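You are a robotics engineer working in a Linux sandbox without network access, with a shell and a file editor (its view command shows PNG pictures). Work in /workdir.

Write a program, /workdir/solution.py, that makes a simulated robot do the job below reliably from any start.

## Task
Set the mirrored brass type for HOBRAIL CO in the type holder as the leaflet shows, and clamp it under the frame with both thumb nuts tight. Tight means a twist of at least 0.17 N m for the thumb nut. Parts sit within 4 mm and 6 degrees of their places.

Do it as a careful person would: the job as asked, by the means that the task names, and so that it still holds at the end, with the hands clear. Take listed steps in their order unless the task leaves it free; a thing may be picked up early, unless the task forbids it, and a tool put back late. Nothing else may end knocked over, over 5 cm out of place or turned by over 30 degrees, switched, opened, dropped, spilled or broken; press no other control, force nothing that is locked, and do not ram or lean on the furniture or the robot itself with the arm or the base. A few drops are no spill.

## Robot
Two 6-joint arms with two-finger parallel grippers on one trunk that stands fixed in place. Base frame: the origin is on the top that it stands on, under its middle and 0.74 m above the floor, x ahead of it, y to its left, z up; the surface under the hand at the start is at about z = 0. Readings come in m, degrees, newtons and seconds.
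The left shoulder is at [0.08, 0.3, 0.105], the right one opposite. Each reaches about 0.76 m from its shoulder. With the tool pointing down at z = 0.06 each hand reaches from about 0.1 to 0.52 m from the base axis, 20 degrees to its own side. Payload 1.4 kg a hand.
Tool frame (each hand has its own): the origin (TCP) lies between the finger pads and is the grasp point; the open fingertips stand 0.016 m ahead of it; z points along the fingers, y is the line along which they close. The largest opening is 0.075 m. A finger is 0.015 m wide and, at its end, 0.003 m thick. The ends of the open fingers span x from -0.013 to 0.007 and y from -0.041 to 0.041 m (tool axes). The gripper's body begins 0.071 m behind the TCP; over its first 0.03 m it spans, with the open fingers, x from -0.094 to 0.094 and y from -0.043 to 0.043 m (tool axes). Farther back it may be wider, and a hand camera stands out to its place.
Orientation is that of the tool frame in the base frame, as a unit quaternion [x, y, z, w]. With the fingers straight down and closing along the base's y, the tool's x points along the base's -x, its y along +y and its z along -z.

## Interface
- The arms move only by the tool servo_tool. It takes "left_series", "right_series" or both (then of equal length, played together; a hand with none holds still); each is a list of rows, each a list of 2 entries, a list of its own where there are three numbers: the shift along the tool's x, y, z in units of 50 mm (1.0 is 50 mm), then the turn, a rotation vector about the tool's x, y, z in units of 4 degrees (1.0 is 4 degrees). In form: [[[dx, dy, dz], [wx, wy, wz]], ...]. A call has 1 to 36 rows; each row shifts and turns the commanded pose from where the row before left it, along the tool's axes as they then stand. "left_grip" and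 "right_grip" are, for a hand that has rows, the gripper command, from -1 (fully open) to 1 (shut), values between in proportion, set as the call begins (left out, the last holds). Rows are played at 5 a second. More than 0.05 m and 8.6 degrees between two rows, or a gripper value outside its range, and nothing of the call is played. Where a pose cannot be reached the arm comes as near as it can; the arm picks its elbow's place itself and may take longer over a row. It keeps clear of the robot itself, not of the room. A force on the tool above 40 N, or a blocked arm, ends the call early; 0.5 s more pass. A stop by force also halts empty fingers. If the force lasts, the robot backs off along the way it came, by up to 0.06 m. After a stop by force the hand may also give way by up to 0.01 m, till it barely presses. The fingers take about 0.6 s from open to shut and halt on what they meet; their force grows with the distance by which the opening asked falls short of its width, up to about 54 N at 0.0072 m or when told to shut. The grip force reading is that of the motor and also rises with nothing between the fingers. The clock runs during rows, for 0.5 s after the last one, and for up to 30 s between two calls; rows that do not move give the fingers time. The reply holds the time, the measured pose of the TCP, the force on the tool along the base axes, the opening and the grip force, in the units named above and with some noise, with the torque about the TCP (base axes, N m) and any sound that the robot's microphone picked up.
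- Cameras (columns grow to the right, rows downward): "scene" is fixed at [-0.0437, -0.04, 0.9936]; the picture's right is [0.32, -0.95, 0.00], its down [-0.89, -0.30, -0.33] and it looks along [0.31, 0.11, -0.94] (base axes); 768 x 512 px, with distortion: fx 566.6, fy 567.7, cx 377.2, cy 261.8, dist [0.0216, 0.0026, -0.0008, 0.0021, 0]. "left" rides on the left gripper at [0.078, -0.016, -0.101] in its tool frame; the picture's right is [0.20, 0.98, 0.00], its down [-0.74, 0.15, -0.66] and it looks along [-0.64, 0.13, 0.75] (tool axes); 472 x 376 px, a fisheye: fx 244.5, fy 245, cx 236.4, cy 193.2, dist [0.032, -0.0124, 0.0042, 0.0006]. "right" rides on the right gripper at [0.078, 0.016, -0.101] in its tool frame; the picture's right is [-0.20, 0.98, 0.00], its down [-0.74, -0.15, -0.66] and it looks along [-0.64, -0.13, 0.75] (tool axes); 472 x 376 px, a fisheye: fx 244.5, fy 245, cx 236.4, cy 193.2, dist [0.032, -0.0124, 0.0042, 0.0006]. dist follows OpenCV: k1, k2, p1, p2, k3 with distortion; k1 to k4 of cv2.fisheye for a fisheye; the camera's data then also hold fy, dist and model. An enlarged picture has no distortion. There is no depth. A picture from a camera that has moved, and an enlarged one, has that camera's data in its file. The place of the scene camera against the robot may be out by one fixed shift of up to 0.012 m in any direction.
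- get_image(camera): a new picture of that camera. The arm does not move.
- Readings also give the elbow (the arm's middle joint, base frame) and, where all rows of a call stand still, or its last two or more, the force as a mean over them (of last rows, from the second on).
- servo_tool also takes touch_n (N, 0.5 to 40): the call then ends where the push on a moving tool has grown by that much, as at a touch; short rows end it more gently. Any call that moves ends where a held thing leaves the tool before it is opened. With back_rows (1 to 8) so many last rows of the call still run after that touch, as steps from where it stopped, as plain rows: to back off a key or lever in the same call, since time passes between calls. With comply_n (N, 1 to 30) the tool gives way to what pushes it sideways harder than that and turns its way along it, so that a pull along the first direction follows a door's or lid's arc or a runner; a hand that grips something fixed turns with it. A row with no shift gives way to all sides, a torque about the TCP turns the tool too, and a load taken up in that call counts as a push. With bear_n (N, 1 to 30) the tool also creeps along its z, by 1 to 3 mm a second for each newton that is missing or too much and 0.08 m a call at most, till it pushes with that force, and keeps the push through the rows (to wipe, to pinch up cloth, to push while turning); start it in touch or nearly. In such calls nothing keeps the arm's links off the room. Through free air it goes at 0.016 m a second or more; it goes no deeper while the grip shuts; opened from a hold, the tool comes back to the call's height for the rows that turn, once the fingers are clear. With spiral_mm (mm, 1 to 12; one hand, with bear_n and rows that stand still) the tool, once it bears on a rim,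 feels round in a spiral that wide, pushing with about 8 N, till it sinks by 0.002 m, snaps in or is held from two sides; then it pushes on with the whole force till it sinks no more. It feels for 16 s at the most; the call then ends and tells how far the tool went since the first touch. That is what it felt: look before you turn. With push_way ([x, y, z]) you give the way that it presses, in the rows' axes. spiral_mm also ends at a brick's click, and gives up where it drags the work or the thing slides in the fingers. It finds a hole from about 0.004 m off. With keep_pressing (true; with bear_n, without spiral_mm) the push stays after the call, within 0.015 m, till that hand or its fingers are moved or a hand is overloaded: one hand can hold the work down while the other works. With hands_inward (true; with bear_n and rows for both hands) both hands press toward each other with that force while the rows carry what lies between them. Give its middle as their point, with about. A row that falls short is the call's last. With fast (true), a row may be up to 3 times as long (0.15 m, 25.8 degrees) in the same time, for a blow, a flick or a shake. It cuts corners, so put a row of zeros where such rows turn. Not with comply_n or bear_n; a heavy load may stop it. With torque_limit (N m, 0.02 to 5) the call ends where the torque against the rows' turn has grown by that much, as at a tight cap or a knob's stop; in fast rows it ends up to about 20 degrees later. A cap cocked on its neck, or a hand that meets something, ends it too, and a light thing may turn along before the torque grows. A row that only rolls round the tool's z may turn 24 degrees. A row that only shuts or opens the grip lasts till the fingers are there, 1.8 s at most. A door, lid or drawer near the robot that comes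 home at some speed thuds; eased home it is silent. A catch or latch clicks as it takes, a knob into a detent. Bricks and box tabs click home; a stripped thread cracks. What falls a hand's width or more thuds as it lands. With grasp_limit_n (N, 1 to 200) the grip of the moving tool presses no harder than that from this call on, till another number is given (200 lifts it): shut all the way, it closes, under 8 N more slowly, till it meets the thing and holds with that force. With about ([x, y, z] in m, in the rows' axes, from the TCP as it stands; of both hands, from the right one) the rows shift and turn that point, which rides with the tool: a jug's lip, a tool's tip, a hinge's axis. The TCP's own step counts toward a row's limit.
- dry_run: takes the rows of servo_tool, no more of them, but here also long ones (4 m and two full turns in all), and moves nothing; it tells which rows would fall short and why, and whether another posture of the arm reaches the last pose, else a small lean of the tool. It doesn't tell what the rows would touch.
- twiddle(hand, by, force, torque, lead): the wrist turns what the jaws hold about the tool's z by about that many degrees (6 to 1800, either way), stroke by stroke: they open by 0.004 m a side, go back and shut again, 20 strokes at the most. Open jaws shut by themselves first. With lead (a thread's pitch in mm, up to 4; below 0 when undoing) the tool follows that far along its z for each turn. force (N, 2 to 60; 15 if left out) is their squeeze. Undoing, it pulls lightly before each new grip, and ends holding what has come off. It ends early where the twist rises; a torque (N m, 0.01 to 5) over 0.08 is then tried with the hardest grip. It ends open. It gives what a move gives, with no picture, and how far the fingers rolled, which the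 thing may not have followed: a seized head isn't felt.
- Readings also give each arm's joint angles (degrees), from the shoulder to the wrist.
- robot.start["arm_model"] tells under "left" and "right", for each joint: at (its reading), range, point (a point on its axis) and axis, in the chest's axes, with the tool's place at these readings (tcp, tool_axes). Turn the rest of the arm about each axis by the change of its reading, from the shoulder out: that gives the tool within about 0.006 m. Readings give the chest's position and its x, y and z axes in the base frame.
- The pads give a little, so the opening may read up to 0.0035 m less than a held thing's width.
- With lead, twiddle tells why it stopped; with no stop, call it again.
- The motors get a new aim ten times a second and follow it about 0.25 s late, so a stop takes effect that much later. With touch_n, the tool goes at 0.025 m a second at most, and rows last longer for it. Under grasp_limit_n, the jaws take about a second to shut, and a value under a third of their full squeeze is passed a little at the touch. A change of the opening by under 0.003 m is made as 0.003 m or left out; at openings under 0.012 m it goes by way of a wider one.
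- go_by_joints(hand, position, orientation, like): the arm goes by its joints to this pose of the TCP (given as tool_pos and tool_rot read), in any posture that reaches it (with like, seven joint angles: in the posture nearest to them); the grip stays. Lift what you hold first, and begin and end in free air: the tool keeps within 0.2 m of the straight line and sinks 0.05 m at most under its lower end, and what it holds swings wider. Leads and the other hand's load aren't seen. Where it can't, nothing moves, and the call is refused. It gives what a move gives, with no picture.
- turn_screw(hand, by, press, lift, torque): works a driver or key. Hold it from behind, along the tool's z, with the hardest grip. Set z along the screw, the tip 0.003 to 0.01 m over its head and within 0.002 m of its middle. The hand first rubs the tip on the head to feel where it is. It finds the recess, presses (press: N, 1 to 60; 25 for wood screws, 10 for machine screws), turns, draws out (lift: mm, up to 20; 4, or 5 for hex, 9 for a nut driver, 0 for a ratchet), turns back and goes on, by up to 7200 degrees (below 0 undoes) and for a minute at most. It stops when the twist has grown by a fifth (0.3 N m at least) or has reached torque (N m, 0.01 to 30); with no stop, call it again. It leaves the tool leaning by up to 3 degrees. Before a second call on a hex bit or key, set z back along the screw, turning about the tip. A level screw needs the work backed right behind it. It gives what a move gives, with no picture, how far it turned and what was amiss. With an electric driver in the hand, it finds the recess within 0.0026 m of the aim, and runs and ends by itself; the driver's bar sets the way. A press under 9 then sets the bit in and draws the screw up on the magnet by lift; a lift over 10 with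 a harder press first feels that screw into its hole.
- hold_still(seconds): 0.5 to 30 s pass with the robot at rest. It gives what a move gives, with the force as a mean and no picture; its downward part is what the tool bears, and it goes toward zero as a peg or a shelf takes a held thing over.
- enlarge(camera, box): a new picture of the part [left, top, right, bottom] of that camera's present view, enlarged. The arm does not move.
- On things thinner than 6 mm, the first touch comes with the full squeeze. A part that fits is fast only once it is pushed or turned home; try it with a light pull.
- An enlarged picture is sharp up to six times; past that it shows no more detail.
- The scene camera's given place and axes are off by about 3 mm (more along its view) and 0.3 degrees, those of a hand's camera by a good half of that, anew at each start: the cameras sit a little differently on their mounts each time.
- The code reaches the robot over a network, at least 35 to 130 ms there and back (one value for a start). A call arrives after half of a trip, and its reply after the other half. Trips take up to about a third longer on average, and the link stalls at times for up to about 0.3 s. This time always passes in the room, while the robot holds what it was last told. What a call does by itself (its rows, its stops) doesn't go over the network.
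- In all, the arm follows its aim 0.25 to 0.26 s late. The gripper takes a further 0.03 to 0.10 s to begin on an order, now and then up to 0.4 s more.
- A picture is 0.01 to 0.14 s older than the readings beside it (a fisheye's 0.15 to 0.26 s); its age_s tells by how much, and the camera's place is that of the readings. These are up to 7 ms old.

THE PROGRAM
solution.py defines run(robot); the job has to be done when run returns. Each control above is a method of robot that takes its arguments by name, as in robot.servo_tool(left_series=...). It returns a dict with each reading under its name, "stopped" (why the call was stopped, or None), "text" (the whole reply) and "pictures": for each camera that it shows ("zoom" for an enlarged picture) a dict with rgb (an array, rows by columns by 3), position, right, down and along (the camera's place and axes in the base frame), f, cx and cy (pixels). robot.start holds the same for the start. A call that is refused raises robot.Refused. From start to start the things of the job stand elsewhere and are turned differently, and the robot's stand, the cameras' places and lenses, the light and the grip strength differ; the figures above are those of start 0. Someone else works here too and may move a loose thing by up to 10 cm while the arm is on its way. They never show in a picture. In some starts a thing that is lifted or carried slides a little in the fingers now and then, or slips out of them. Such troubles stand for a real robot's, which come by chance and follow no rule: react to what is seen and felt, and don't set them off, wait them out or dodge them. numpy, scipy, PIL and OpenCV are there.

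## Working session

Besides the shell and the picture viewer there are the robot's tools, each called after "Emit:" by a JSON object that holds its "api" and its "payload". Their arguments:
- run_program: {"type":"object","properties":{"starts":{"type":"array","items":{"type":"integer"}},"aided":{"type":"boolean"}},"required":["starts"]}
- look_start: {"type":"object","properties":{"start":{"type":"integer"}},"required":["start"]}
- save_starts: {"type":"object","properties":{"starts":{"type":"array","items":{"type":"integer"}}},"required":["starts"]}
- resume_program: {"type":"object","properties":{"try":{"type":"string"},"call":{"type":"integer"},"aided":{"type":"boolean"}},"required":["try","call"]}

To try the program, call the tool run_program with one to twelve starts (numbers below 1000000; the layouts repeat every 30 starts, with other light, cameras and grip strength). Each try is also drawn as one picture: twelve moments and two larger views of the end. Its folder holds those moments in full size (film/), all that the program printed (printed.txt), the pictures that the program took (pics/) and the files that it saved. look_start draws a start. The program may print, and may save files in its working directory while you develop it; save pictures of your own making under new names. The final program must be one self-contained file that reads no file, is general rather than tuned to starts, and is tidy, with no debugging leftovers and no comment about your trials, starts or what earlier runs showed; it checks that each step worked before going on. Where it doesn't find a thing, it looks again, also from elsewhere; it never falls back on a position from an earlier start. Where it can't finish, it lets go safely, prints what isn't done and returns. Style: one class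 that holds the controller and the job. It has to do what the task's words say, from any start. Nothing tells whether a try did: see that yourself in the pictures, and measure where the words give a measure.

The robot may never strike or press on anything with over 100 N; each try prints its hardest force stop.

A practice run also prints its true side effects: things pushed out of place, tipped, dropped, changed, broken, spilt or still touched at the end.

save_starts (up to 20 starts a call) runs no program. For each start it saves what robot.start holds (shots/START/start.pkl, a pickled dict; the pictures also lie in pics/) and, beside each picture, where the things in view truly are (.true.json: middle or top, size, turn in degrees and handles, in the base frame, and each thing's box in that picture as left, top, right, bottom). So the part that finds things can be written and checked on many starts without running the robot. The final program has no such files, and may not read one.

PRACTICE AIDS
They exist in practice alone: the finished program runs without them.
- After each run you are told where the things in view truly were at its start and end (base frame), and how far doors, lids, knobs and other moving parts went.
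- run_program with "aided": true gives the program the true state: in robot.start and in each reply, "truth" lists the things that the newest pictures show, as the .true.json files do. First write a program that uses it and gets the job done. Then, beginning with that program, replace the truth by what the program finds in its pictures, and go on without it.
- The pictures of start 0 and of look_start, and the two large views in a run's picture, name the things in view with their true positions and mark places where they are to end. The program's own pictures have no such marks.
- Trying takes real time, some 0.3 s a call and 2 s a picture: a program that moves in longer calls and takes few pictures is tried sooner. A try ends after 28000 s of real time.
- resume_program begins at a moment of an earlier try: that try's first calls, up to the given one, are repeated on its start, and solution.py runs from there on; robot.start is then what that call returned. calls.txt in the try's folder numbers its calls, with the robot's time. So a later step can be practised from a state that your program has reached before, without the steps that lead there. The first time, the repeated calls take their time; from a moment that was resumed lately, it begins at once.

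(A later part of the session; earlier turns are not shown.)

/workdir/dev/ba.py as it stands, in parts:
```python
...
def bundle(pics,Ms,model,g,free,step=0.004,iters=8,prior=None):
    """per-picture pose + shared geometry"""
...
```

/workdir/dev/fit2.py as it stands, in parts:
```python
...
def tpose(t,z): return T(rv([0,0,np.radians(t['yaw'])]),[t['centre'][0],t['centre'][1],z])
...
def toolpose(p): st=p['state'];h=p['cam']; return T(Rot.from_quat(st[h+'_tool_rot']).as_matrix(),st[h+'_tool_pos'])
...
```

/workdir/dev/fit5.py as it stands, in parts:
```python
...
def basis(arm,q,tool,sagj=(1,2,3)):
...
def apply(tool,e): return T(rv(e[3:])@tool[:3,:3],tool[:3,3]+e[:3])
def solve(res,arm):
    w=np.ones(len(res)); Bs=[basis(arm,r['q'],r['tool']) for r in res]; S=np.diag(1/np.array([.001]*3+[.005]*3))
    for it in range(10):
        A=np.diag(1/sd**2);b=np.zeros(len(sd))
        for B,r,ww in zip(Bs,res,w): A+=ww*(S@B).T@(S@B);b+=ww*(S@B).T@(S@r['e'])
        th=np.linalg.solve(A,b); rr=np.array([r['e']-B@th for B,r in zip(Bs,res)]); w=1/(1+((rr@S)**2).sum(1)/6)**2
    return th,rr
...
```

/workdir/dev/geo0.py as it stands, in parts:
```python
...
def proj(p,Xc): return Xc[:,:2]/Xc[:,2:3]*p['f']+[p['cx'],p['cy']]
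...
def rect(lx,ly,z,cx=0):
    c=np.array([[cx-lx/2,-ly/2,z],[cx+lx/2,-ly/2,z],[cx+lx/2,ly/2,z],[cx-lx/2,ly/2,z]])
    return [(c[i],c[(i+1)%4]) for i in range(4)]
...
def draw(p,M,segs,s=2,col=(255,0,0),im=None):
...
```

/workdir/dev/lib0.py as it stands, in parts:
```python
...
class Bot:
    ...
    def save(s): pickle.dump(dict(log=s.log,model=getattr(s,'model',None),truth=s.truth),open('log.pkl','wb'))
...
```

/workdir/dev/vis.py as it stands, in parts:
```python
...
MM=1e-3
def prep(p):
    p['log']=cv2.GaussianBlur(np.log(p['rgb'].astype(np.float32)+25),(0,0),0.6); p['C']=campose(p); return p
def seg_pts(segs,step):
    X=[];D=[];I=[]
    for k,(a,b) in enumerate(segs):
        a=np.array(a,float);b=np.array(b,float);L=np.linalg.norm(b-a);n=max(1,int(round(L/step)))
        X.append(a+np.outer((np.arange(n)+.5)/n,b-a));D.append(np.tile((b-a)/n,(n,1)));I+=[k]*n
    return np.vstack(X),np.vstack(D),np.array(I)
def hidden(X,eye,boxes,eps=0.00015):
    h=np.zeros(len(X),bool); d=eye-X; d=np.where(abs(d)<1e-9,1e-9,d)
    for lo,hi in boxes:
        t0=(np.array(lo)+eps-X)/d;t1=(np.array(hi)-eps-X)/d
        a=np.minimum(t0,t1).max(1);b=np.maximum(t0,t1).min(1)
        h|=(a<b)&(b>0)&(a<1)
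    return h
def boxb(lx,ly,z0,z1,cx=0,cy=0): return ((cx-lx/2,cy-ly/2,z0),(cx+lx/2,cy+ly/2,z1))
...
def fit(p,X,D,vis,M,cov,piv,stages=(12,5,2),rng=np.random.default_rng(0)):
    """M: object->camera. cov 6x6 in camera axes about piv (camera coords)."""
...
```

```bash
cd /workdir; cat > dev/fit7.py <<'EOF'
from fit5 import *
from ba import bundle
WID=dict(h=18,o=20,b=16,r=17,a=22,i=12,l=14,spacer=13,c=19)
def vert(lx,ly,z0,z1): return [((x*lx/2,y*ly/2,z0),(x*lx/2,y*ly/2,z1)) for x in(-1,1) for y in(-1,1)]
def block(g):
    w,fd,fh,hw,hd,hh=g
    sh=[((-w/2,s*fd/2,fh),(w/2,s*fd/2,fh)) for s in(-1,1)]+[((-hw/2,s*hd/2,fh),(hw/2,s*hd/2,fh)) for s in(-1,1)]
    return rect(w,fd,0)+sh+rect(hw,hd,hh)+vert(w,fd,0,fh)+vert(hw,hd,fh,hh),[boxb(w,fd,0,fh),boxb(hw,hd,0,hh)]
if __name__=='__main__':
  data={k:[] for k in WID}; nuts=[]
  for s in (11,4,3):
    d=pickle.load(open(f'runs/007_start{s}/log.pkl','rb')); L=d['log'];res=pickle.load(open(f'dev/err2_{s}.pkl','rb'))
    for h in('left','right'):
        arm=Arm(d['model'][h],np.array([0,0,.105])); th,_=solve([r for r in res if r['h']==h],arm)
        for p in L:
            if p['cam']!=h or not('block' in p['tag'] or 'nut' in p['tag']): continue
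            prep(p);tool=toolpose(p);q=np.radians(np.array(p['state'][h+'_joint angles'])[J]); C=apply(tool,basis(arm,q,tool)@th)@inv(tool)@p['C']
            c=[t for t in d['truth'] if t['name']==p['tag']]; t=min(c,key=lambda t:np.linalg.norm(np.array(t['centre'])-tool[:3,3]))
            M=inv(C)@fit2.tpose(t,.012); p={k:v for k,v in p.items() if k not in('truth','state')}
            if 'nut' in p['tag']: nuts.append((p,M)); continue
            k=p['tag'].split()[-2]; sg,b=block(np.array([WID[k],22,10,WID[k],18,23])*MM); X,D,I=seg_pts(sg,.002)
            M,sc,o=fit(p,X,D,lambda e:~hidden(X,e,b),M,np.diag([.003]*3+[.01]*3)**2,M[:3,3],stages=(10,4,2))
            data[k].append((p,M,sc))
  out={};ims=[]
  for k,v in data.items():
    print(k,len(v),np.round([x[2] for x in v],2)); v=[x for x in v if x[2]>.45]
    g,Ms=bundle([x[0] for x in v],[x[1] for x in v],block,np.array([WID[k],22,10,WID[k],18,23])*MM,[0,2,3,4,5],step=.0015,iters=14)
    out[k]=(g,[({a:b for a,b in x[0].items() if a!='log'},M) for x,M in zip(v,Ms)])
    ims.append(draw(v[-1][0],Ms[-1],block(g)[0])[222:722,222:722])
  pickle.dump((out,[({a:b for a,b in p.items() if a!='log'},M) for p,M in nuts]),open('dev/blocks.pkl','wb'))
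  Image.fromarray(np.vstack([np.hstack(ims[k:k+3]) for k in (0,3,6)])).save('dev/a.png')
EOF
python3 dev/fit7.py
```

```text
h 9 [0.61 0.68 0.71 0.64 0.65 0.74 0.65 0.66 0.69]
[17.88 22.   10.26 18.17 18.75 23.69] sd [0.04 0.07 0.03 0.03 0.11]
o 18 [0.66 0.76 0.68 0.79 0.7  0.75 0.73 0.44 0.74 0.72 0.73 0.75 0.66 0.52 0.69 0.76 0.76 0.67]
[20.25 22.   10.23 20.59 18.72 23.34] sd [0.03 0.04 0.02 0.02 0.05]
b 9 [0.67 0.65 0.56 0.66 0.65 0.7  0.74 0.71 0.65]
[15.23 22.    9.48 15.62 18.43 23.06] sd [0.04 0.08 0.03 0.03 0.1 ]
r 9 [0.63 0.68 0.72 0.71 0.53 0.7  0.7  0.69 0.69]
[16.38 22.    9.87 16.74 18.51 23.14] sd [0.05 0.07 0.03 0.03 0.1 ]
a 9 [0.67 0.63 0.69 0.7  0.68 0.57 0.69 0.64 0.68]
[21.91 22.    9.99 22.08 18.83 23.37] sd [0.04 0.07 0.03 0.02 0.09]
i 7 [0.68 0.36 0.43 0.67 0.69 0.66 0.73]
[11.72 22.    9.8  12.07 18.65 23.1 ] sd [0.06 0.1  0.03 0.03 0.1 ]
l 9 [0.73 0.7  0.69 0.74 0.73 0.73 0.73 0.64 0.79]
[13.88 22.    9.79 14.23 18.56 23.1 ] sd [0.04 0.07 0.03 0.03 0.09]
spacer 9 [0.58 0.67 0.61 0.64 0.65 0.7  0.59 0.58 0.7 ]
[13.17 22.   10.85 13.07 18.94 23.98] sd [0.05 0.1  0.03 0.03 0.13]
c 9 [0.73 0.6  0.77 0.7  0.62 0.67 0.68 0.72 0.72]
[19.25 22.    9.7  19.45 18.62 23.32] sd [0.04 0.07 0.03 0.02 0.1 ]
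```

View /workdir/dev/a.png

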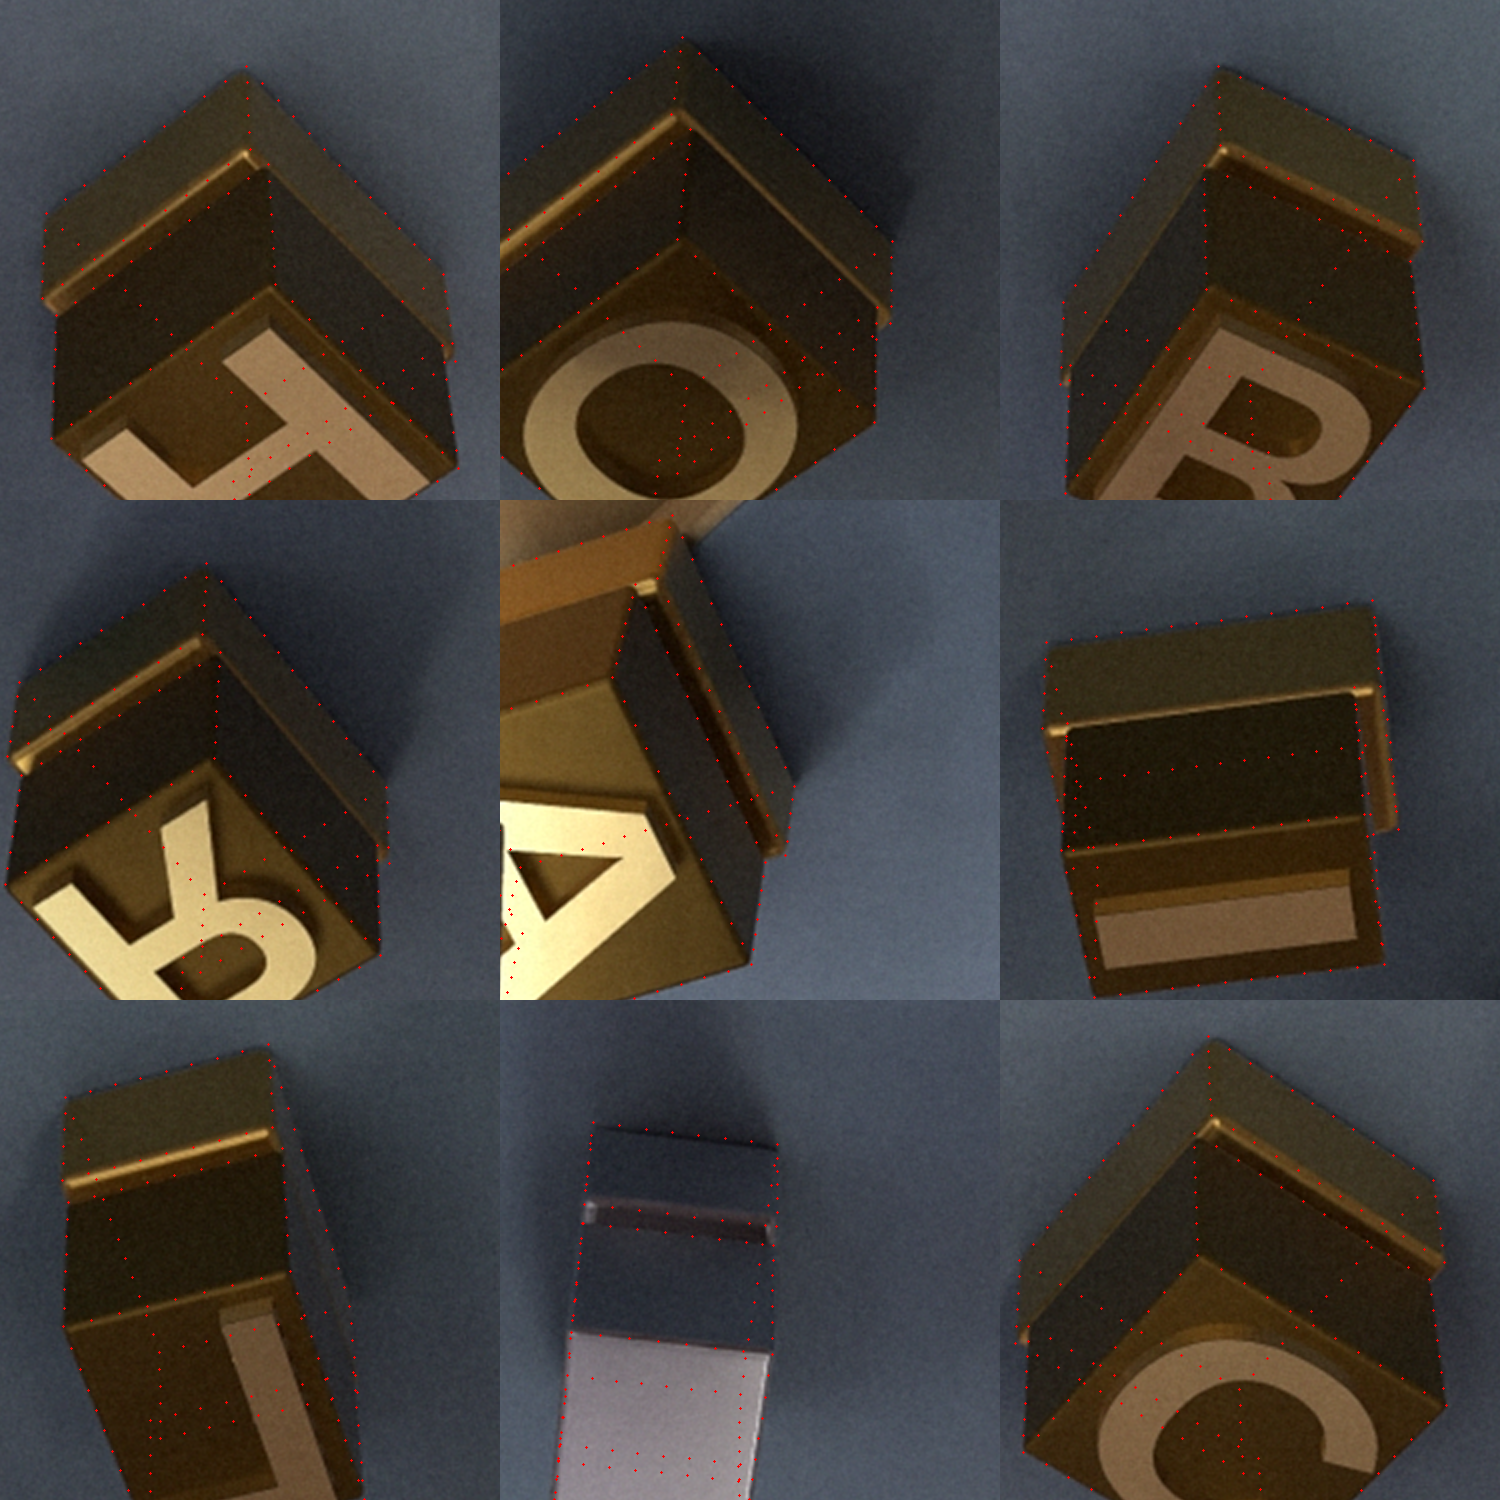

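```bash
cd /workdir; cat > dev/fit8.py <<'EOF'
from fit7 import *
out,nuts=pickle.load(open('dev/blocks.pkl','rb'))
def rectify(p,M,z,half=.013,res=.00005):
    n=int(round(2*half/res)); xs=(np.arange(n)+.5)*res-half; X,Y=np.meshgrid(xs,-xs)
    u=proj(p,app(M,np.c_[X.ravel(),Y.ravel(),np.full(X.size,z)])).reshape(n,n,2).astype(np.float32)
    return cv2.remap(p['rgb'],u[...,0].copy(),u[...,1].copy(),cv2.INTER_CUBIC)
ims=[];polys={}
for k,(g,v) in out.items():
    if k=='spacer': continue
    sc=[]
    for z in np.arange(24,26.1,.25):
        A=[]
        for p,M in v:
            r=rectify(p,M,z*MM,res=.0001)[...,0].astype(float); m=r[45:215,int(130-g[3]*5e3)+5:int(130+g[3]*5e3)-5]; lo,hi=np.percentile(m,[15,85]); A.append(np.clip((m-lo)/(hi-lo),0,1))
        sc.append(np.var(A,0).mean())
    z=np.arange(24,26.1,.25)[np.argmin(sc)]; A=[]
    for p,M in v:
        r=rectify(p,M,z*MM)[...,0].astype(float); m=r[90:430,int(260-g[3]*1e4)+10:int(260+g[3]*1e4)-10]; lo,hi=np.percentile(m,[15,85]); A.append(np.clip((r-lo)/(hi-lo),0,1))
    a=np.median(A,0); a[:80]=0;a[440:]=0;a[:,:int(260-g[3]*1e4)+6]=0;a[:,int(260+g[3]*1e4)-6:]=0
    cs,_=cv2.findContours((cv2.GaussianBlur(a,(0,0),1)>.58).astype(np.uint8),cv2.RETR_LIST,cv2.CHAIN_APPROX_NONE)
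    im=np.dstack([a*255]*3).astype(np.uint8).copy(); print(k,z,g[5]/MM)
    for c in cs:
        if cv2.contourArea(c)<500: continue
        c=cv2.approxPolyDP(c,3,True); cv2.polylines(im,[c],True,(255,0,0),1)
        print('   ',' '.join('%.1f,%.1f'%((x+.5)*.05-13,13-(y+.5)*.05) for x,y in c[:,0]))
    ims.append(im)
Image.fromarray(np.vstack([np.hstack(ims[k:k+4]) for k in (0,4)])).resize((1560,780),Image.LANCZOS).save('dev/a.png')
EOF
python3 dev/fit8.py
```

```text
h 25.5 23.687774492348904
    -7.4,7.9 -7.6,-7.9 -3.9,-7.9 -3.9,-1.4 -3.7,-1.1 3.9,-1.1 4.1,-7.9 7.5,-7.9 7.7,-7.1 7.6,7.8 7.2,8.0 4.2,8.0 4.0,7.8 4.0,3.2 3.8,1.6 -3.6,1.6 -3.9,1.8 -4.0,7.9
o 25.25 23.344233111308757
    -2.2,5.1 0.5,5.4 2.5,5.0 3.5,4.4 4.7,2.8 5.2,0.4 5.0,-1.7 4.0,-3.7 3.4,-4.4 2.1,-5.1 0.3,-5.4 -2.0,-5.1 -3.3,-4.4 -4.7,-2.6 -5.1,-0.6 -4.9,2.0 -4.1,3.6 -3.3,4.4
    -5.9,6.4 -7.6,4.6 -8.4,2.9 -8.8,1.0 -8.8,-1.2 -8.4,-2.9 -7.7,-4.3 -6.5,-5.8 -5.2,-6.7 -3.3,-7.5 -0.9,-7.9 1.1,-7.9 4.4,-7.2 5.7,-6.5 7.2,-5.2 8.4,-3.2 8.9,-0.8 8.8,1.4 8.2,3.6 6.6,5.8 4.0,7.3 0.9,7.9 -2.8,7.7 -4.4,7.2
b 24.75 23.056503239401717
    -3.2,-2.3 -2.3,-1.4 -1.4,-1.0 3.3,-1.0 3.4,-5.4 3.3,-5.6 -0.7,-5.6 -2.1,-5.3 -3.2,-4.3 -3.4,-3.4
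    -2.2,4.7 -1.8,5.2 -0.6,5.5 3.2,5.5 3.4,5.0 3.4,1.5 -0.7,1.4 -1.6,1.7 -2.3,2.3 -2.5,3.7
    -3.5,7.4 -4.9,6.1 -5.5,4.5 -5.5,2.9 -5.0,1.8 -4.0,0.8 -3.3,0.5 -5.1,-0.5 -6.1,-1.9 -6.3,-4.3 -5.6,-6.2 -4.5,-7.2 -2.1,-8.0 6.3,-8.0 6.5,-3.8 6.4,7.7 -0.7,7.8 -2.6,7.7
r 25.0 23.135660224350698
    -2.8,4.3 -2.1,5.0 -0.9,5.3 3.7,5.4 3.9,4.8 3.8,0.8 -0.8,0.6 -2.1,1.1 -2.8,1.8 -3.1,2.6 -3.1,3.5
    6.9,7.9 -1.7,7.8 -3.6,7.3 -5.2,6.2 -5.9,5.2 -6.2,4.1 -6.0,1.7 -5.0,-0.0 -3.0,-1.4 -6.7,-7.5 -6.6,-7.9 -3.4,-7.9 0.3,-1.9 3.7,-1.9 3.9,-2.1 4.0,-7.8 6.9,-7.7
a 25.0 23.37305962137452
    -0.1,5.4 2.7,-1.1 2.6,-1.4 -2.8,-1.3
    -2.4,8.0 -9.5,-8.0 -5.7,-8.0 -3.7,-3.9 3.7,-3.9 5.5,-7.8 9.4,-7.9 9.3,-7.2 2.5,7.9
i 25.0 23.099016335302263
    -1.9,8.1 -2.1,7.7 -2.2,-7.6 -1.9,-7.9 1.9,-7.9 2.1,-6.3 2.2,7.9
l 25.0 23.09829523837118
    5.6,7.7 2.5,7.7 2.5,-5.3 2.3,-5.5 -5.6,-5.5 -5.6,-7.9 5.3,-8.0 5.7,-7.8
c 25.0 23.322798387100608
    -5.7,6.7 -7.5,5.0 -8.0,4.1 -7.9,3.8 -4.9,3.1 -3.8,4.5 -2.1,5.3 0.2,5.5 2.0,5.1 3.5,3.9 4.1,2.9 4.6,1.3 4.6,-0.9 4.2,-2.4 3.5,-3.7 2.5,-4.6 1.5,-5.1 -1.0,-5.4 -2.6,-5.0 -3.9,-4.3 -5.1,-2.6 -5.4,-2.5 -8.2,-3.5 -8.1,-4.0 -7.2,-5.3 -6.0,-6.4 -4.8,-7.0 -3.0,-7.6 -1.1,-7.9 1.3,-7.8 3.2,-7.4 5.8,-6.0 6.6,-5.1 7.6,-3.4 8.2,-1.5 8.3,0.0 7.8,3.3 6.4,5.7 4.4,7.1 1.1,8.0 -3.1,7.8 -4.6,7.4
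```

View /workdir/dev/a.png

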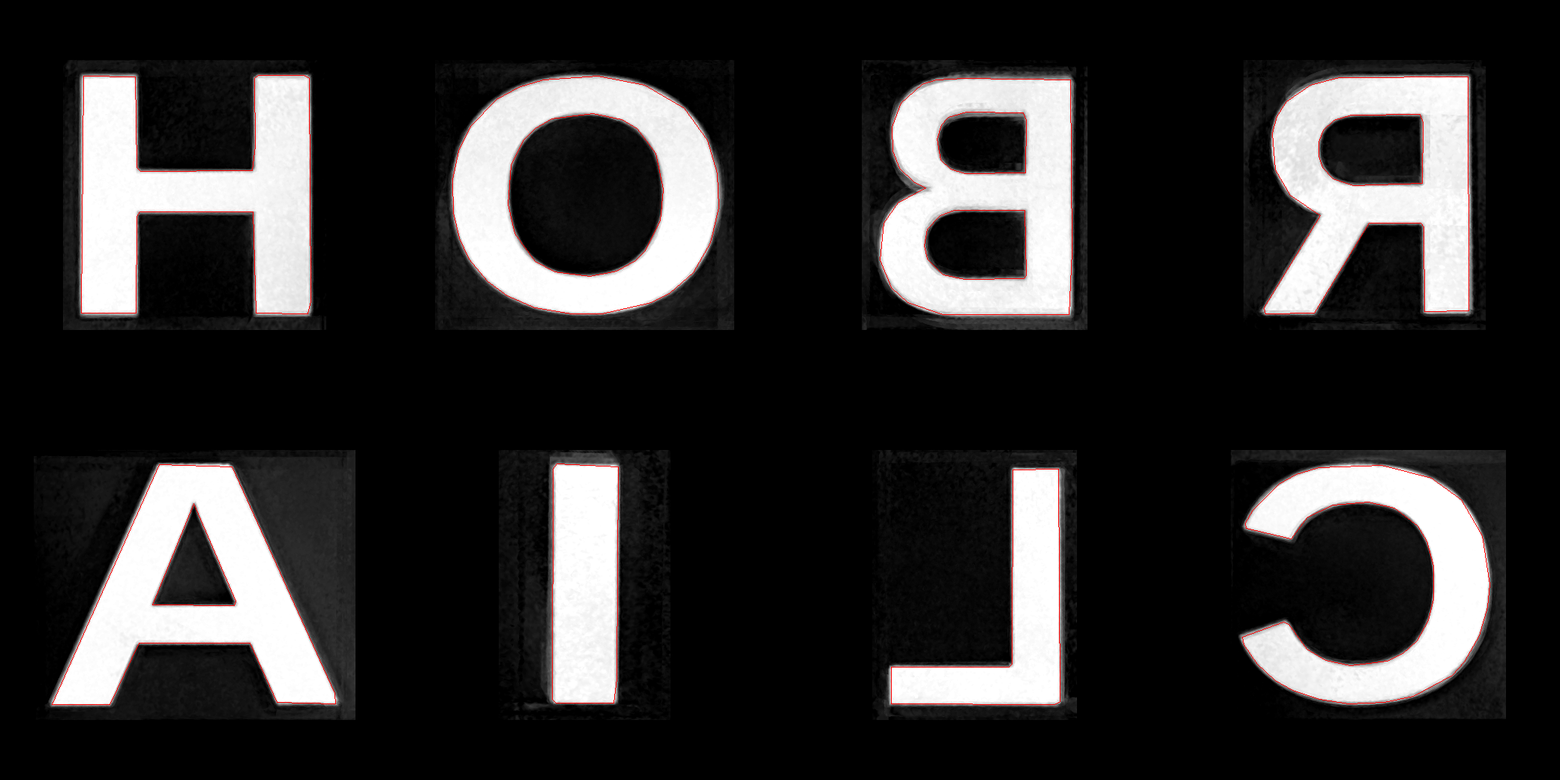

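```bash
cd /workdir; ls; ls dev; ls runs; cat dev/lib0.py
```

```text
dev
pics
runs
shots
solution.py
start0
__pycache__
a.png
b.png
ba.py
blocks.pkl
err2_11.pkl
err2_3.pkl
err2_4.pkl
err_11.pkl
err_3.pkl
err_4.pkl
fit1.py
fit2.py
fit3.py
fit4.py
fit5.py
fit6.py
fit7.py
fit8.py
fit_11.pkl
fit_3.pkl
fit_4.pkl
geo0.py
lib0.py
sheet.py
sheet0.png
sheet1.png
vis.py
002_start1
003_start1
004_start1
005_start1
006_start1
007_start11
007_start3
007_start4
import numpy as np, pickle, cv2
from scipy.spatial.transform import Rotation as Rot
def rv(v): return cv2.Rodrigues(np.asarray(v,float))[0]
def logr(R): return Rot.from_matrix(R).as_rotvec()
def T(R=None,p=(0,0,0)):
    M=np.eye(4)
    if R is not None: M[:3,:3]=R
    M[:3,3]=p
    return M
def inv(M): return T(M[:3,:3].T,-M[:3,:3].T@M[:3,3])
def down(yaw,tilt=0,side=0):
    return rv([0,0,np.radians(yaw)])@rv([0,-np.radians(tilt),0])@rv([np.radians(side),0,0])@np.diag([-1.,1,-1])
J=[0,1,3,4,5,6]
class Arm:
    def __init__(s,m,chest):
        s.at=np.radians(np.array(m['at'])[J]); s.rng=np.radians(np.array(m['range'])[J])
        s.pt=np.array(m['point'])[J]+chest; s.ax=np.array(m['axis'])[J]; s.ax/=np.linalg.norm(s.ax,axis=1)[:,None]
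        u,_,vt=np.linalg.svd(np.array(m['tool_axes']).T)
        s.T0=T(u@vt,np.array(m['tcp'])+chest)
    def fk(s,q,jac=False):
        M=np.eye(4);A=[];P=[]
        for i in range(6):
            A.append(M[:3,:3]@s.ax[i]);P.append(M[:3,:3]@s.pt[i]+M[:3,3])
            R=rv(s.ax[i]*(q[i]-s.at[i])); M=M@T(R,s.pt[i]-R@s.pt[i])
        M=M@s.T0
        if not jac: return M
        A=np.array(A);P=np.array(P)
        return M,np.vstack([np.cross(A,M[:3,3]-P).T,A.T])
class Bot:
    def __init__(s,robot):
        s.r=robot; s.s=dict(robot.start); s.log=[]
        if 'arm_model' in robot.start: s.model=robot.start['arm_model']
        s.truth=robot.start.get('truth')
        s.fish={h:{k:v for k,v in p.items() if k!='rgb'} for h,p in robot.start['pictures'].items()}
    def call(s,name,**k):
        r=getattr(s.r,name)(**k)
        if 't' in r: s.s=r
        if r['stopped']: print('STOP',name,r['stopped'])
        return r
    def pose(s,h): return T(Rot.from_quat(s.s[h+'_tool_rot']).as_matrix(),s.s[h+'_tool_pos'])
    def rows(s,A,B,step=0.03,ang=8,nmin=1):
        D=inv(A)@B; w=logr(D[:3,:3]); d=D[:3,3]
        n=int(max(nmin,np.ceil(np.linalg.norm(d)/step),np.ceil(np.degrees(np.linalg.norm(w))/ang)))
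        return [[(rv(w*i/n).T@d/n/0.05).tolist(),(np.degrees(w)/n/4).tolist()] for i in range(n)]
    def go(s,h,B,step=0.03,settle=2,**k):
        rows=s.rows(s.pose(h),B,step)+[[[0,0,0],[0,0,0]]]*settle
        for i in range(0,len(rows),36): r=s.call('servo_tool',**{h+'_series':rows[i:i+36]},**k)
        return r
    def shift(s,h,d,w=(0,0,0),settle=0,step=0.03,**k):
        A=s.pose(h);B=T(rv(np.radians(w))@A[:3,:3],A[:3,3]+d)
        return s.go(h,B,step,settle,**k)
    def grip(s,h,w,n=3,**k):
        return s.call('servo_tool',**{h+'_series':[[[0,0,0],[0,0,0]]]*n,h+'_grip':float(np.clip(1-2*w/0.075,-1,1))},**k)
    def snap(s,cam,box=None,tag=''):
        r=s.r.get_image(camera=cam) if box is None else s.r.enlarge(camera=cam,box=[float(b) for b in box])
        p=dict(list(r['pictures'].values())[0]); p['cam']=cam;p['tag']=tag
        p['state']={k:v for k,v in s.s.items() if k not in('pictures','text','truth','arm_model')}
        p['truth']=r.get('truth')
        s.log.append(p); return p
    def save(s): pickle.dump(dict(log=s.log,model=getattr(s,'model',None),truth=s.truth),open('log.pkl','wb'))
def ik(arm,B,q0=None):
    if q0 is None:
        d=B[:2,3]-arm.pt[0][:2]; hd=np.arctan2(d[1],d[0]); yaw=np.arctan2(-B[1,0],-B[0,0])
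        roll=(yaw-hd+np.pi)%(2*np.pi)-np.pi
        q0=np.array([hd*arm.ax[0][2],.4,1.5,1.2,np.pi/2,roll*arm.ax[5][2]])
    q=q0.copy()
    for i in range(25):
        M,Jm=arm.fk(q,True); e=np.r_[B[:3,3]-M[:3,3],logr(B[:3,:3]@M[:3,:3].T)]
        if abs(e).max()<1e-4: return q,np.degrees(min((q-arm.rng[:,0]).min(),(arm.rng[:,1]-q).min()))
        dq=np.linalg.solve(Jm.T@Jm+1e-5*np.eye(6),Jm.T@e); q=q+dq/max(1,abs(dq).max()/.5)
    return q,-99
MOUNT={}
def fishbox(b,h,P,rad):
    c=b.fish[h]; 
    if h not in MOUNT:
        s=b.r.start; tool=T(Rot.from_quat(s[h+'_tool_rot']).as_matrix(),s[h+'_tool_pos'])
        MOUNT[h]=inv(tool)@T(np.array([c['right'],c['down'],c['along']]).T,c['position'])
    C=b.pose(h)@MOUNT[h]; x=C[:3,:3].T@(np.array(P)-C[:3,3])
    th=np.arctan2(np.hypot(x[0],x[1]),x[2]); k=c['dist']; td=th*(1+k[0]*th**2+k[1]*th**4+k[2]*th**6+k[3]*th**8)
    u=x[:2]/np.hypot(x[0],x[1])*td*[c['f'],c['fy']]+[c['cx'],c['cy']]; r=rad/np.linalg.norm(x)*c['f']
    return [max(0,u[0]-r),max(0,u[1]-r),min(472,u[0]+r),min(376,u[1]+r)]
```

```bash
cd /workdir; cat dev/geo0.py; cat dev/vis.py; cat dev/fit5.py
```

```text
import sys; sys.path.insert(0,'/workdir/dev')
from lib0 import *
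import json
from PIL import Image
def campose(p): 
    u,_,vt=np.linalg.svd(np.array([p['right'],p['down'],p['along']]).T)
    return T(u@vt,p['position'])
def loadpic(f):
    p=json.load(open(f+'.json')); p['rgb']=np.array(Image.open(f+'.png').convert('RGB')); return p
def proj(p,Xc): return Xc[:,:2]/Xc[:,2:3]*p['f']+[p['cx'],p['cy']]
def app(M,X): return X@M[:3,:3].T+M[:3,3]
def rect(lx,ly,z,cx=0):
    c=np.array([[cx-lx/2,-ly/2,z],[cx+lx/2,-ly/2,z],[cx+lx/2,ly/2,z],[cx-lx/2,ly/2,z]])
    return [(c[i],c[(i+1)%4]) for i in range(4)]
def circ(cx,cy,z,r,n=12):
    a=np.arange(n+1)*2*np.pi/n; r=r/np.cos(np.pi/n); c=np.c_[cx+r*np.cos(a),cy+r*np.sin(a),np.full(n+1,z)]
    return [(c[i],c[i+1]) for i in range(n)]
def draw(p,M,segs,s=2,col=(255,0,0),im=None):
    if im is None: im=cv2.resize(p['rgb'],None,fx=s,fy=s,interpolation=cv2.INTER_CUBIC)
    for a,b in segs:
        X=app(M,np.linspace(a,b,max(2,int(np.linalg.norm(np.array(a)-b)/0.0015))))
        X=X[X[:,2]>0.01]
        for u in (proj(p,X)+0.5)*s-0.5:
            if abs(u).max()<5000: cv2.circle(im,(int(round(u[0])),int(round(u[1]))),1,col,-1)
    return im
import sys; sys.path.insert(0,'/workdir/dev')
from geo0 import *
from scipy.ndimage import gaussian_filter1d, maximum_filter1d
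MM=1e-3
def prep(p):
    p['log']=cv2.GaussianBlur(np.log(p['rgb'].astype(np.float32)+25),(0,0),0.6); p['C']=campose(p); return p
def seg_pts(segs,step):
    X=[];D=[];I=[]
    for k,(a,b) in enumerate(segs):
        a=np.array(a,float);b=np.array(b,float);L=np.linalg.norm(b-a);n=max(1,int(round(L/step)))
        X.append(a+np.outer((np.arange(n)+.5)/n,b-a));D.append(np.tile((b-a)/n,(n,1)));I+=[k]*n
    return np.vstack(X),np.vstack(D),np.array(I)
def hidden(X,eye,boxes,eps=0.00015):
    h=np.zeros(len(X),bool); d=eye-X; d=np.where(abs(d)<1e-9,1e-9,d)
    for lo,hi in boxes:
        t0=(np.array(lo)+eps-X)/d;t1=(np.array(hi)-eps-X)/d
        a=np.minimum(t0,t1).max(1);b=np.maximum(t0,t1).min(1)
        h|=(a<b)&(b>0)&(a<1)
    return h
def boxb(lx,ly,z0,z1,cx=0,cy=0): return ((cx-lx/2,cy-ly/2,z0),(cx+lx/2,cy+ly/2,z1))
def ring(L,W,l,w,z0,z1):
    return [((-L/2,-W/2,z0),(L/2,-w/2,z1)),((-L/2,w/2,z0),(L/2,W/2,z1)),((-L/2,-W/2,z0),(-l/2,W/2,z1)),((l/2,-W/2,z0),(L/2,W/2,z1))]
def responses(p,u,t,R,g0=0.05):
    ln=np.linalg.norm(t,axis=1,keepdims=True); tt=t/np.maximum(ln,1e-6); n=np.c_[-tt[:,1],tt[:,0]]
    k=np.arange(-R-1,R+2); j=np.linspace(-.4,.4,5)
    g=u[:,None,None]+n[:,None,None]*k[None,None,:,None]+(tt*np.clip(ln,2,20))[:,None,None]*j[None,:,None,None]
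    g=g.reshape(len(u),-1,2).astype(np.float32)
    P=cv2.remap(p['log'],g[...,0].copy(),g[...,1].copy(),cv2.INTER_LINEAR,borderMode=cv2.BORDER_REPLICATE).reshape(len(u),5,-1,3).mean(1)
    G=np.sqrt(((P[:,2:]-P[:,:-2])**2).mean(2))
    return n,G
def jac(p,Xc,n,piv):
    f=p['f'];z=Xc[:,2]
    g=np.c_[n[:,0]*f/z,n[:,1]*f/z,-(n[:,0]*Xc[:,0]+n[:,1]*Xc[:,1])*f/z**2]
    return np.c_[g,np.cross(Xc-piv,g)]
def peaks(G,g0=0.05):
    a,b,c=G[:,:-2],G[:,1:-1],G[:,2:]
    pk=(b>a)&(b>=c); off=0.5*(a-c)/np.minimum(a-2*b+c,-1e-6)
    R=(G.shape[1]-1)//2
    return np.arange(-R+1,R)+np.clip(off,-.5,.5), pk*b*b/(b*b+g0*g0)
def fingermask(p,u,hand,width):
    return np.zeros(len(u),bool)
def fit(p,X,D,vis,M,cov,piv,stages=(12,5,2),rng=np.random.default_rng(0)):
    """M: object->camera. cov 6x6 in camera axes about piv (camera coords)."""
    Hh,Ww=p['rgb'].shape[:2]; tot=np.zeros(6); info=np.linalg.inv(cov); C=cov.copy()
    def step(M,d): R=rv(d[3:]); return T(R,piv-R@piv+d[:3])@M
    def look(M,R):
        Xc=app(M,X); ok=(Xc[:,2]>0.02)&vis(inv(M)[:3,3]); u=proj(p,np.where(ok[:,None],Xc,1))
        ok&=(u>3).all(1)&(u[:,0]<Ww-4)&(u[:,1]<Hh-4)
        if 'mask' in p: ok[ok]&=~p['mask'][u[ok,1].astype(int),u[ok,0].astype(int)]
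        Xc=Xc[ok];u=u[ok]; t=proj(p,Xc+D[ok]@M[:3,:3].T)-u
        n,G=responses(p,u,t,R); d,s=peaks(G)
        return jac(p,Xc,n,piv),d,s,ok,u,n
    for sig in stages:
        R=int(sig*5)+3; Jm,d,s,ok,_,_=look(M,R)
        S=gaussian_filter1d(s,sig,axis=1)*sig*2.5; S=np.minimum(S,1)*0.7+0.3*gaussian_filter1d(maximum_filter1d(s,int(sig)+1,axis=1),sig/2,axis=1)
        S=np.pad(S,((0,0),(1,1)),constant_values=np.mean(S)); mu=np.zeros(6)
        for it in range(6):
            Z=mu+rng.standard_normal((1500,6))@np.linalg.cholesky(C).T; Z[0]=mu
            k=np.clip(np.rint(Z@Jm.T).astype(int)+R,0,2*R)
            sc=S[np.arange(len(S)),k].mean(1)*60-0.5*np.einsum('ij,jk,ik->i',Z+tot,info,Z+tot)*0.3
            best=Z[np.argsort(-sc)[:40]]; mu=best[:10].mean(0); C=0.7*np.cov(best.T)+0.3*C
        M=step(M,mu);tot+=mu
        C=np.linalg.inv(info+Jm.T@Jm/len(Jm)/(sig*0.8)**2*6)
    for sig in (2,1.5,1.2,1,1,.8):
        Jm,d,s,ok,u,n=look(M,7); w=s*np.exp(-d*d/2/sig**2); W=w.sum(1); r=(w*d).sum(1)/(W+1e-9); W=W/(W+.15)
        A=info+(Jm.T*W)@Jm; dl=np.linalg.solve(A,(Jm.T*W)@r-info@tot); M=step(M,dl);tot+=dl
    return M,W.mean(),dict(ok=ok,r=r,W=W,u=u,n=n,A=A)
from fit4 import *
def basis(arm,q,tool,sagj=(1,2,3)):
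    M,Jm=arm.fk(q,True); R=tool[:3,:3]
    cols=[Jm[:,i] for i in range(6)]
    # gravity lever of hand about each joint
    for i in sagj: cols.append(Jm[:,i]*(-Jm[2,i])/0.3)
    for i in range(3): cols.append(np.r_[R[:,i],0,0,0])
    for i in range(3): cols.append(np.r_[0,0,0,R[:,i]])
    for i in range(3): cols.append(np.eye(6)[i])
    return np.array(cols).T
sd=np.r_[[.03]*6,[.02]*3,[.002]*3,[.004]*3,[.001]*3]
def apply(tool,e): return T(rv(e[3:])@tool[:3,:3],tool[:3,3]+e[:3])
def solve(res,arm):
    w=np.ones(len(res)); Bs=[basis(arm,r['q'],r['tool']) for r in res]; S=np.diag(1/np.array([.001]*3+[.005]*3))
    for it in range(10):
        A=np.diag(1/sd**2);b=np.zeros(len(sd))
        for B,r,ww in zip(Bs,res,w): A+=ww*(S@B).T@(S@B);b+=ww*(S@B).T@(S@r['e'])
        th=np.linalg.solve(A,b); rr=np.array([r['e']-B@th for B,r in zip(Bs,res)]); w=1/(1+((rr@S)**2).sum(1)/6)**2
    return th,rr
def refine(pics,M,mods,piv,sigs):
    for sig in sigs:
        Hs=np.eye(6)*1e3;bs=np.zeros(6);ww=[]
        for p in pics:
            for (X,D,b),P in mods:
                Mo=M@P; Xc=app(Mo,X); ok=(Xc[:,2]>.03)&~hidden(X,inv(Mo)[:3,3],b); u=proj(p,np.where(ok[:,None],Xc,1)); ok&=(u>3).all(1)&(u<468).all(1)
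                ok&=(Xc[:,1]/Xc[:,2]<-.12)|(abs(Xc[:,0]/Xc[:,2])>.8)
                if ok.sum()<3: continue
                Xc=Xc[ok];u=u[ok];t=proj(p,Xc+D[ok]@Mo[:3,:3].T)-u
                n,G=responses(p,u,t,9);dd,ss=peaks(G); w=ss*np.exp(-dd*dd/2/sig**2);W=w.sum(1);r=(w*dd).sum(1)/(W+1e-9);W=W/(W+.15);ww.append(W)
                Jp=jac(p,Xc,n,piv);Hs+=(Jp.T*W)@Jp;bs+=(Jp.T*W)@r
        e=np.linalg.solve(Hs,bs);R=rv(e[3:]);M=T(R,piv-R@piv+e[:3])@M
    return M,np.concatenate(ww).mean(),Hs
if __name__=='__main__':
  for s,Hp in ((11,(274.29,90.08,-89.94)),(4,(275.74,61.11,72.92)),(3,(221.3,-53.07,-90.05))):
    d=pickle.load(open(f'runs/007_start{s}/log.pkl','rb')); L=d['log'];H,F,out=pickle.load(open(f'dev/fit_{s}.pkl','rb'))
    H=T(rv([0,0,np.radians(Hp[2])]),[Hp[0]*MM,Hp[1]*MM,.012])
    res=pickle.load(open(f'dev/err_{s}.pkl','rb')); idx=[i for i,*_ in out if L[i]['tag']=='mid']
    mods=[]
    for (sg,b),P in ((holder(gh),H),(frame(gf),F)):
        X,D,I=seg_pts(sg,.004); mods.append(((X,D,b),P))
    for r,i in zip(res,idx): r['i']=i
    for h in('left','right'):
        arm=Arm(d['model'][h],np.array([0,0,.105])); rs=[r for r in res if r['h']==h]
        for rnd in range(2):
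            th,rr=solve(rs,arm)
            for r in rs:
                p=prep(L[r['i']]);p2=prep(L[r['i']-1]);tool=r['tool']; true=apply(tool,basis(arm,r['q'],tool)@th); M=inv(true@inv(tool)@p['C']); piv=app(inv(p['C']),tool[:3,3])
                M,sc,A=refine([p,p2],M,mods,piv,[2.5,2,2,1.5,1.5,1.5,1.2,1.2,1,1,1,1,.8,.8]); true=inv(M)@inv(p['C'])@tool
                r['e']=np.r_[true[:3,3]-tool[:3,3],logr(true[:3,:3]@tool[:3,:3].T)]; r['sc']=sc
        th,rr=solve(rs,arm)
        print(s,h,'off',np.degrees(th[:6]),'sag',np.degrees(th[6:9]),'mount',th[9:12]/MM,np.degrees(th[12:15]),'base',th[15:]/MM)
        print('   mad',1.48*np.median(abs(rr[:,:3]),0)/MM,1.48*np.degrees(np.median(abs(rr[:,3:]),0)))
        if s==11:
            for k,(r,x) in enumerate(zip(rs,rr)): print('     ',r['i'],round(r['sc'],2),x[:3]/MM,np.degrees(x[3:]),'dq',np.degrees(np.linalg.solve(r['J'],x)),'moved',np.degrees(r['q']-rs[k-1]['q']).round())
    pickle.dump(res,open(f'dev/err2_{s}.pkl','wb'))
```

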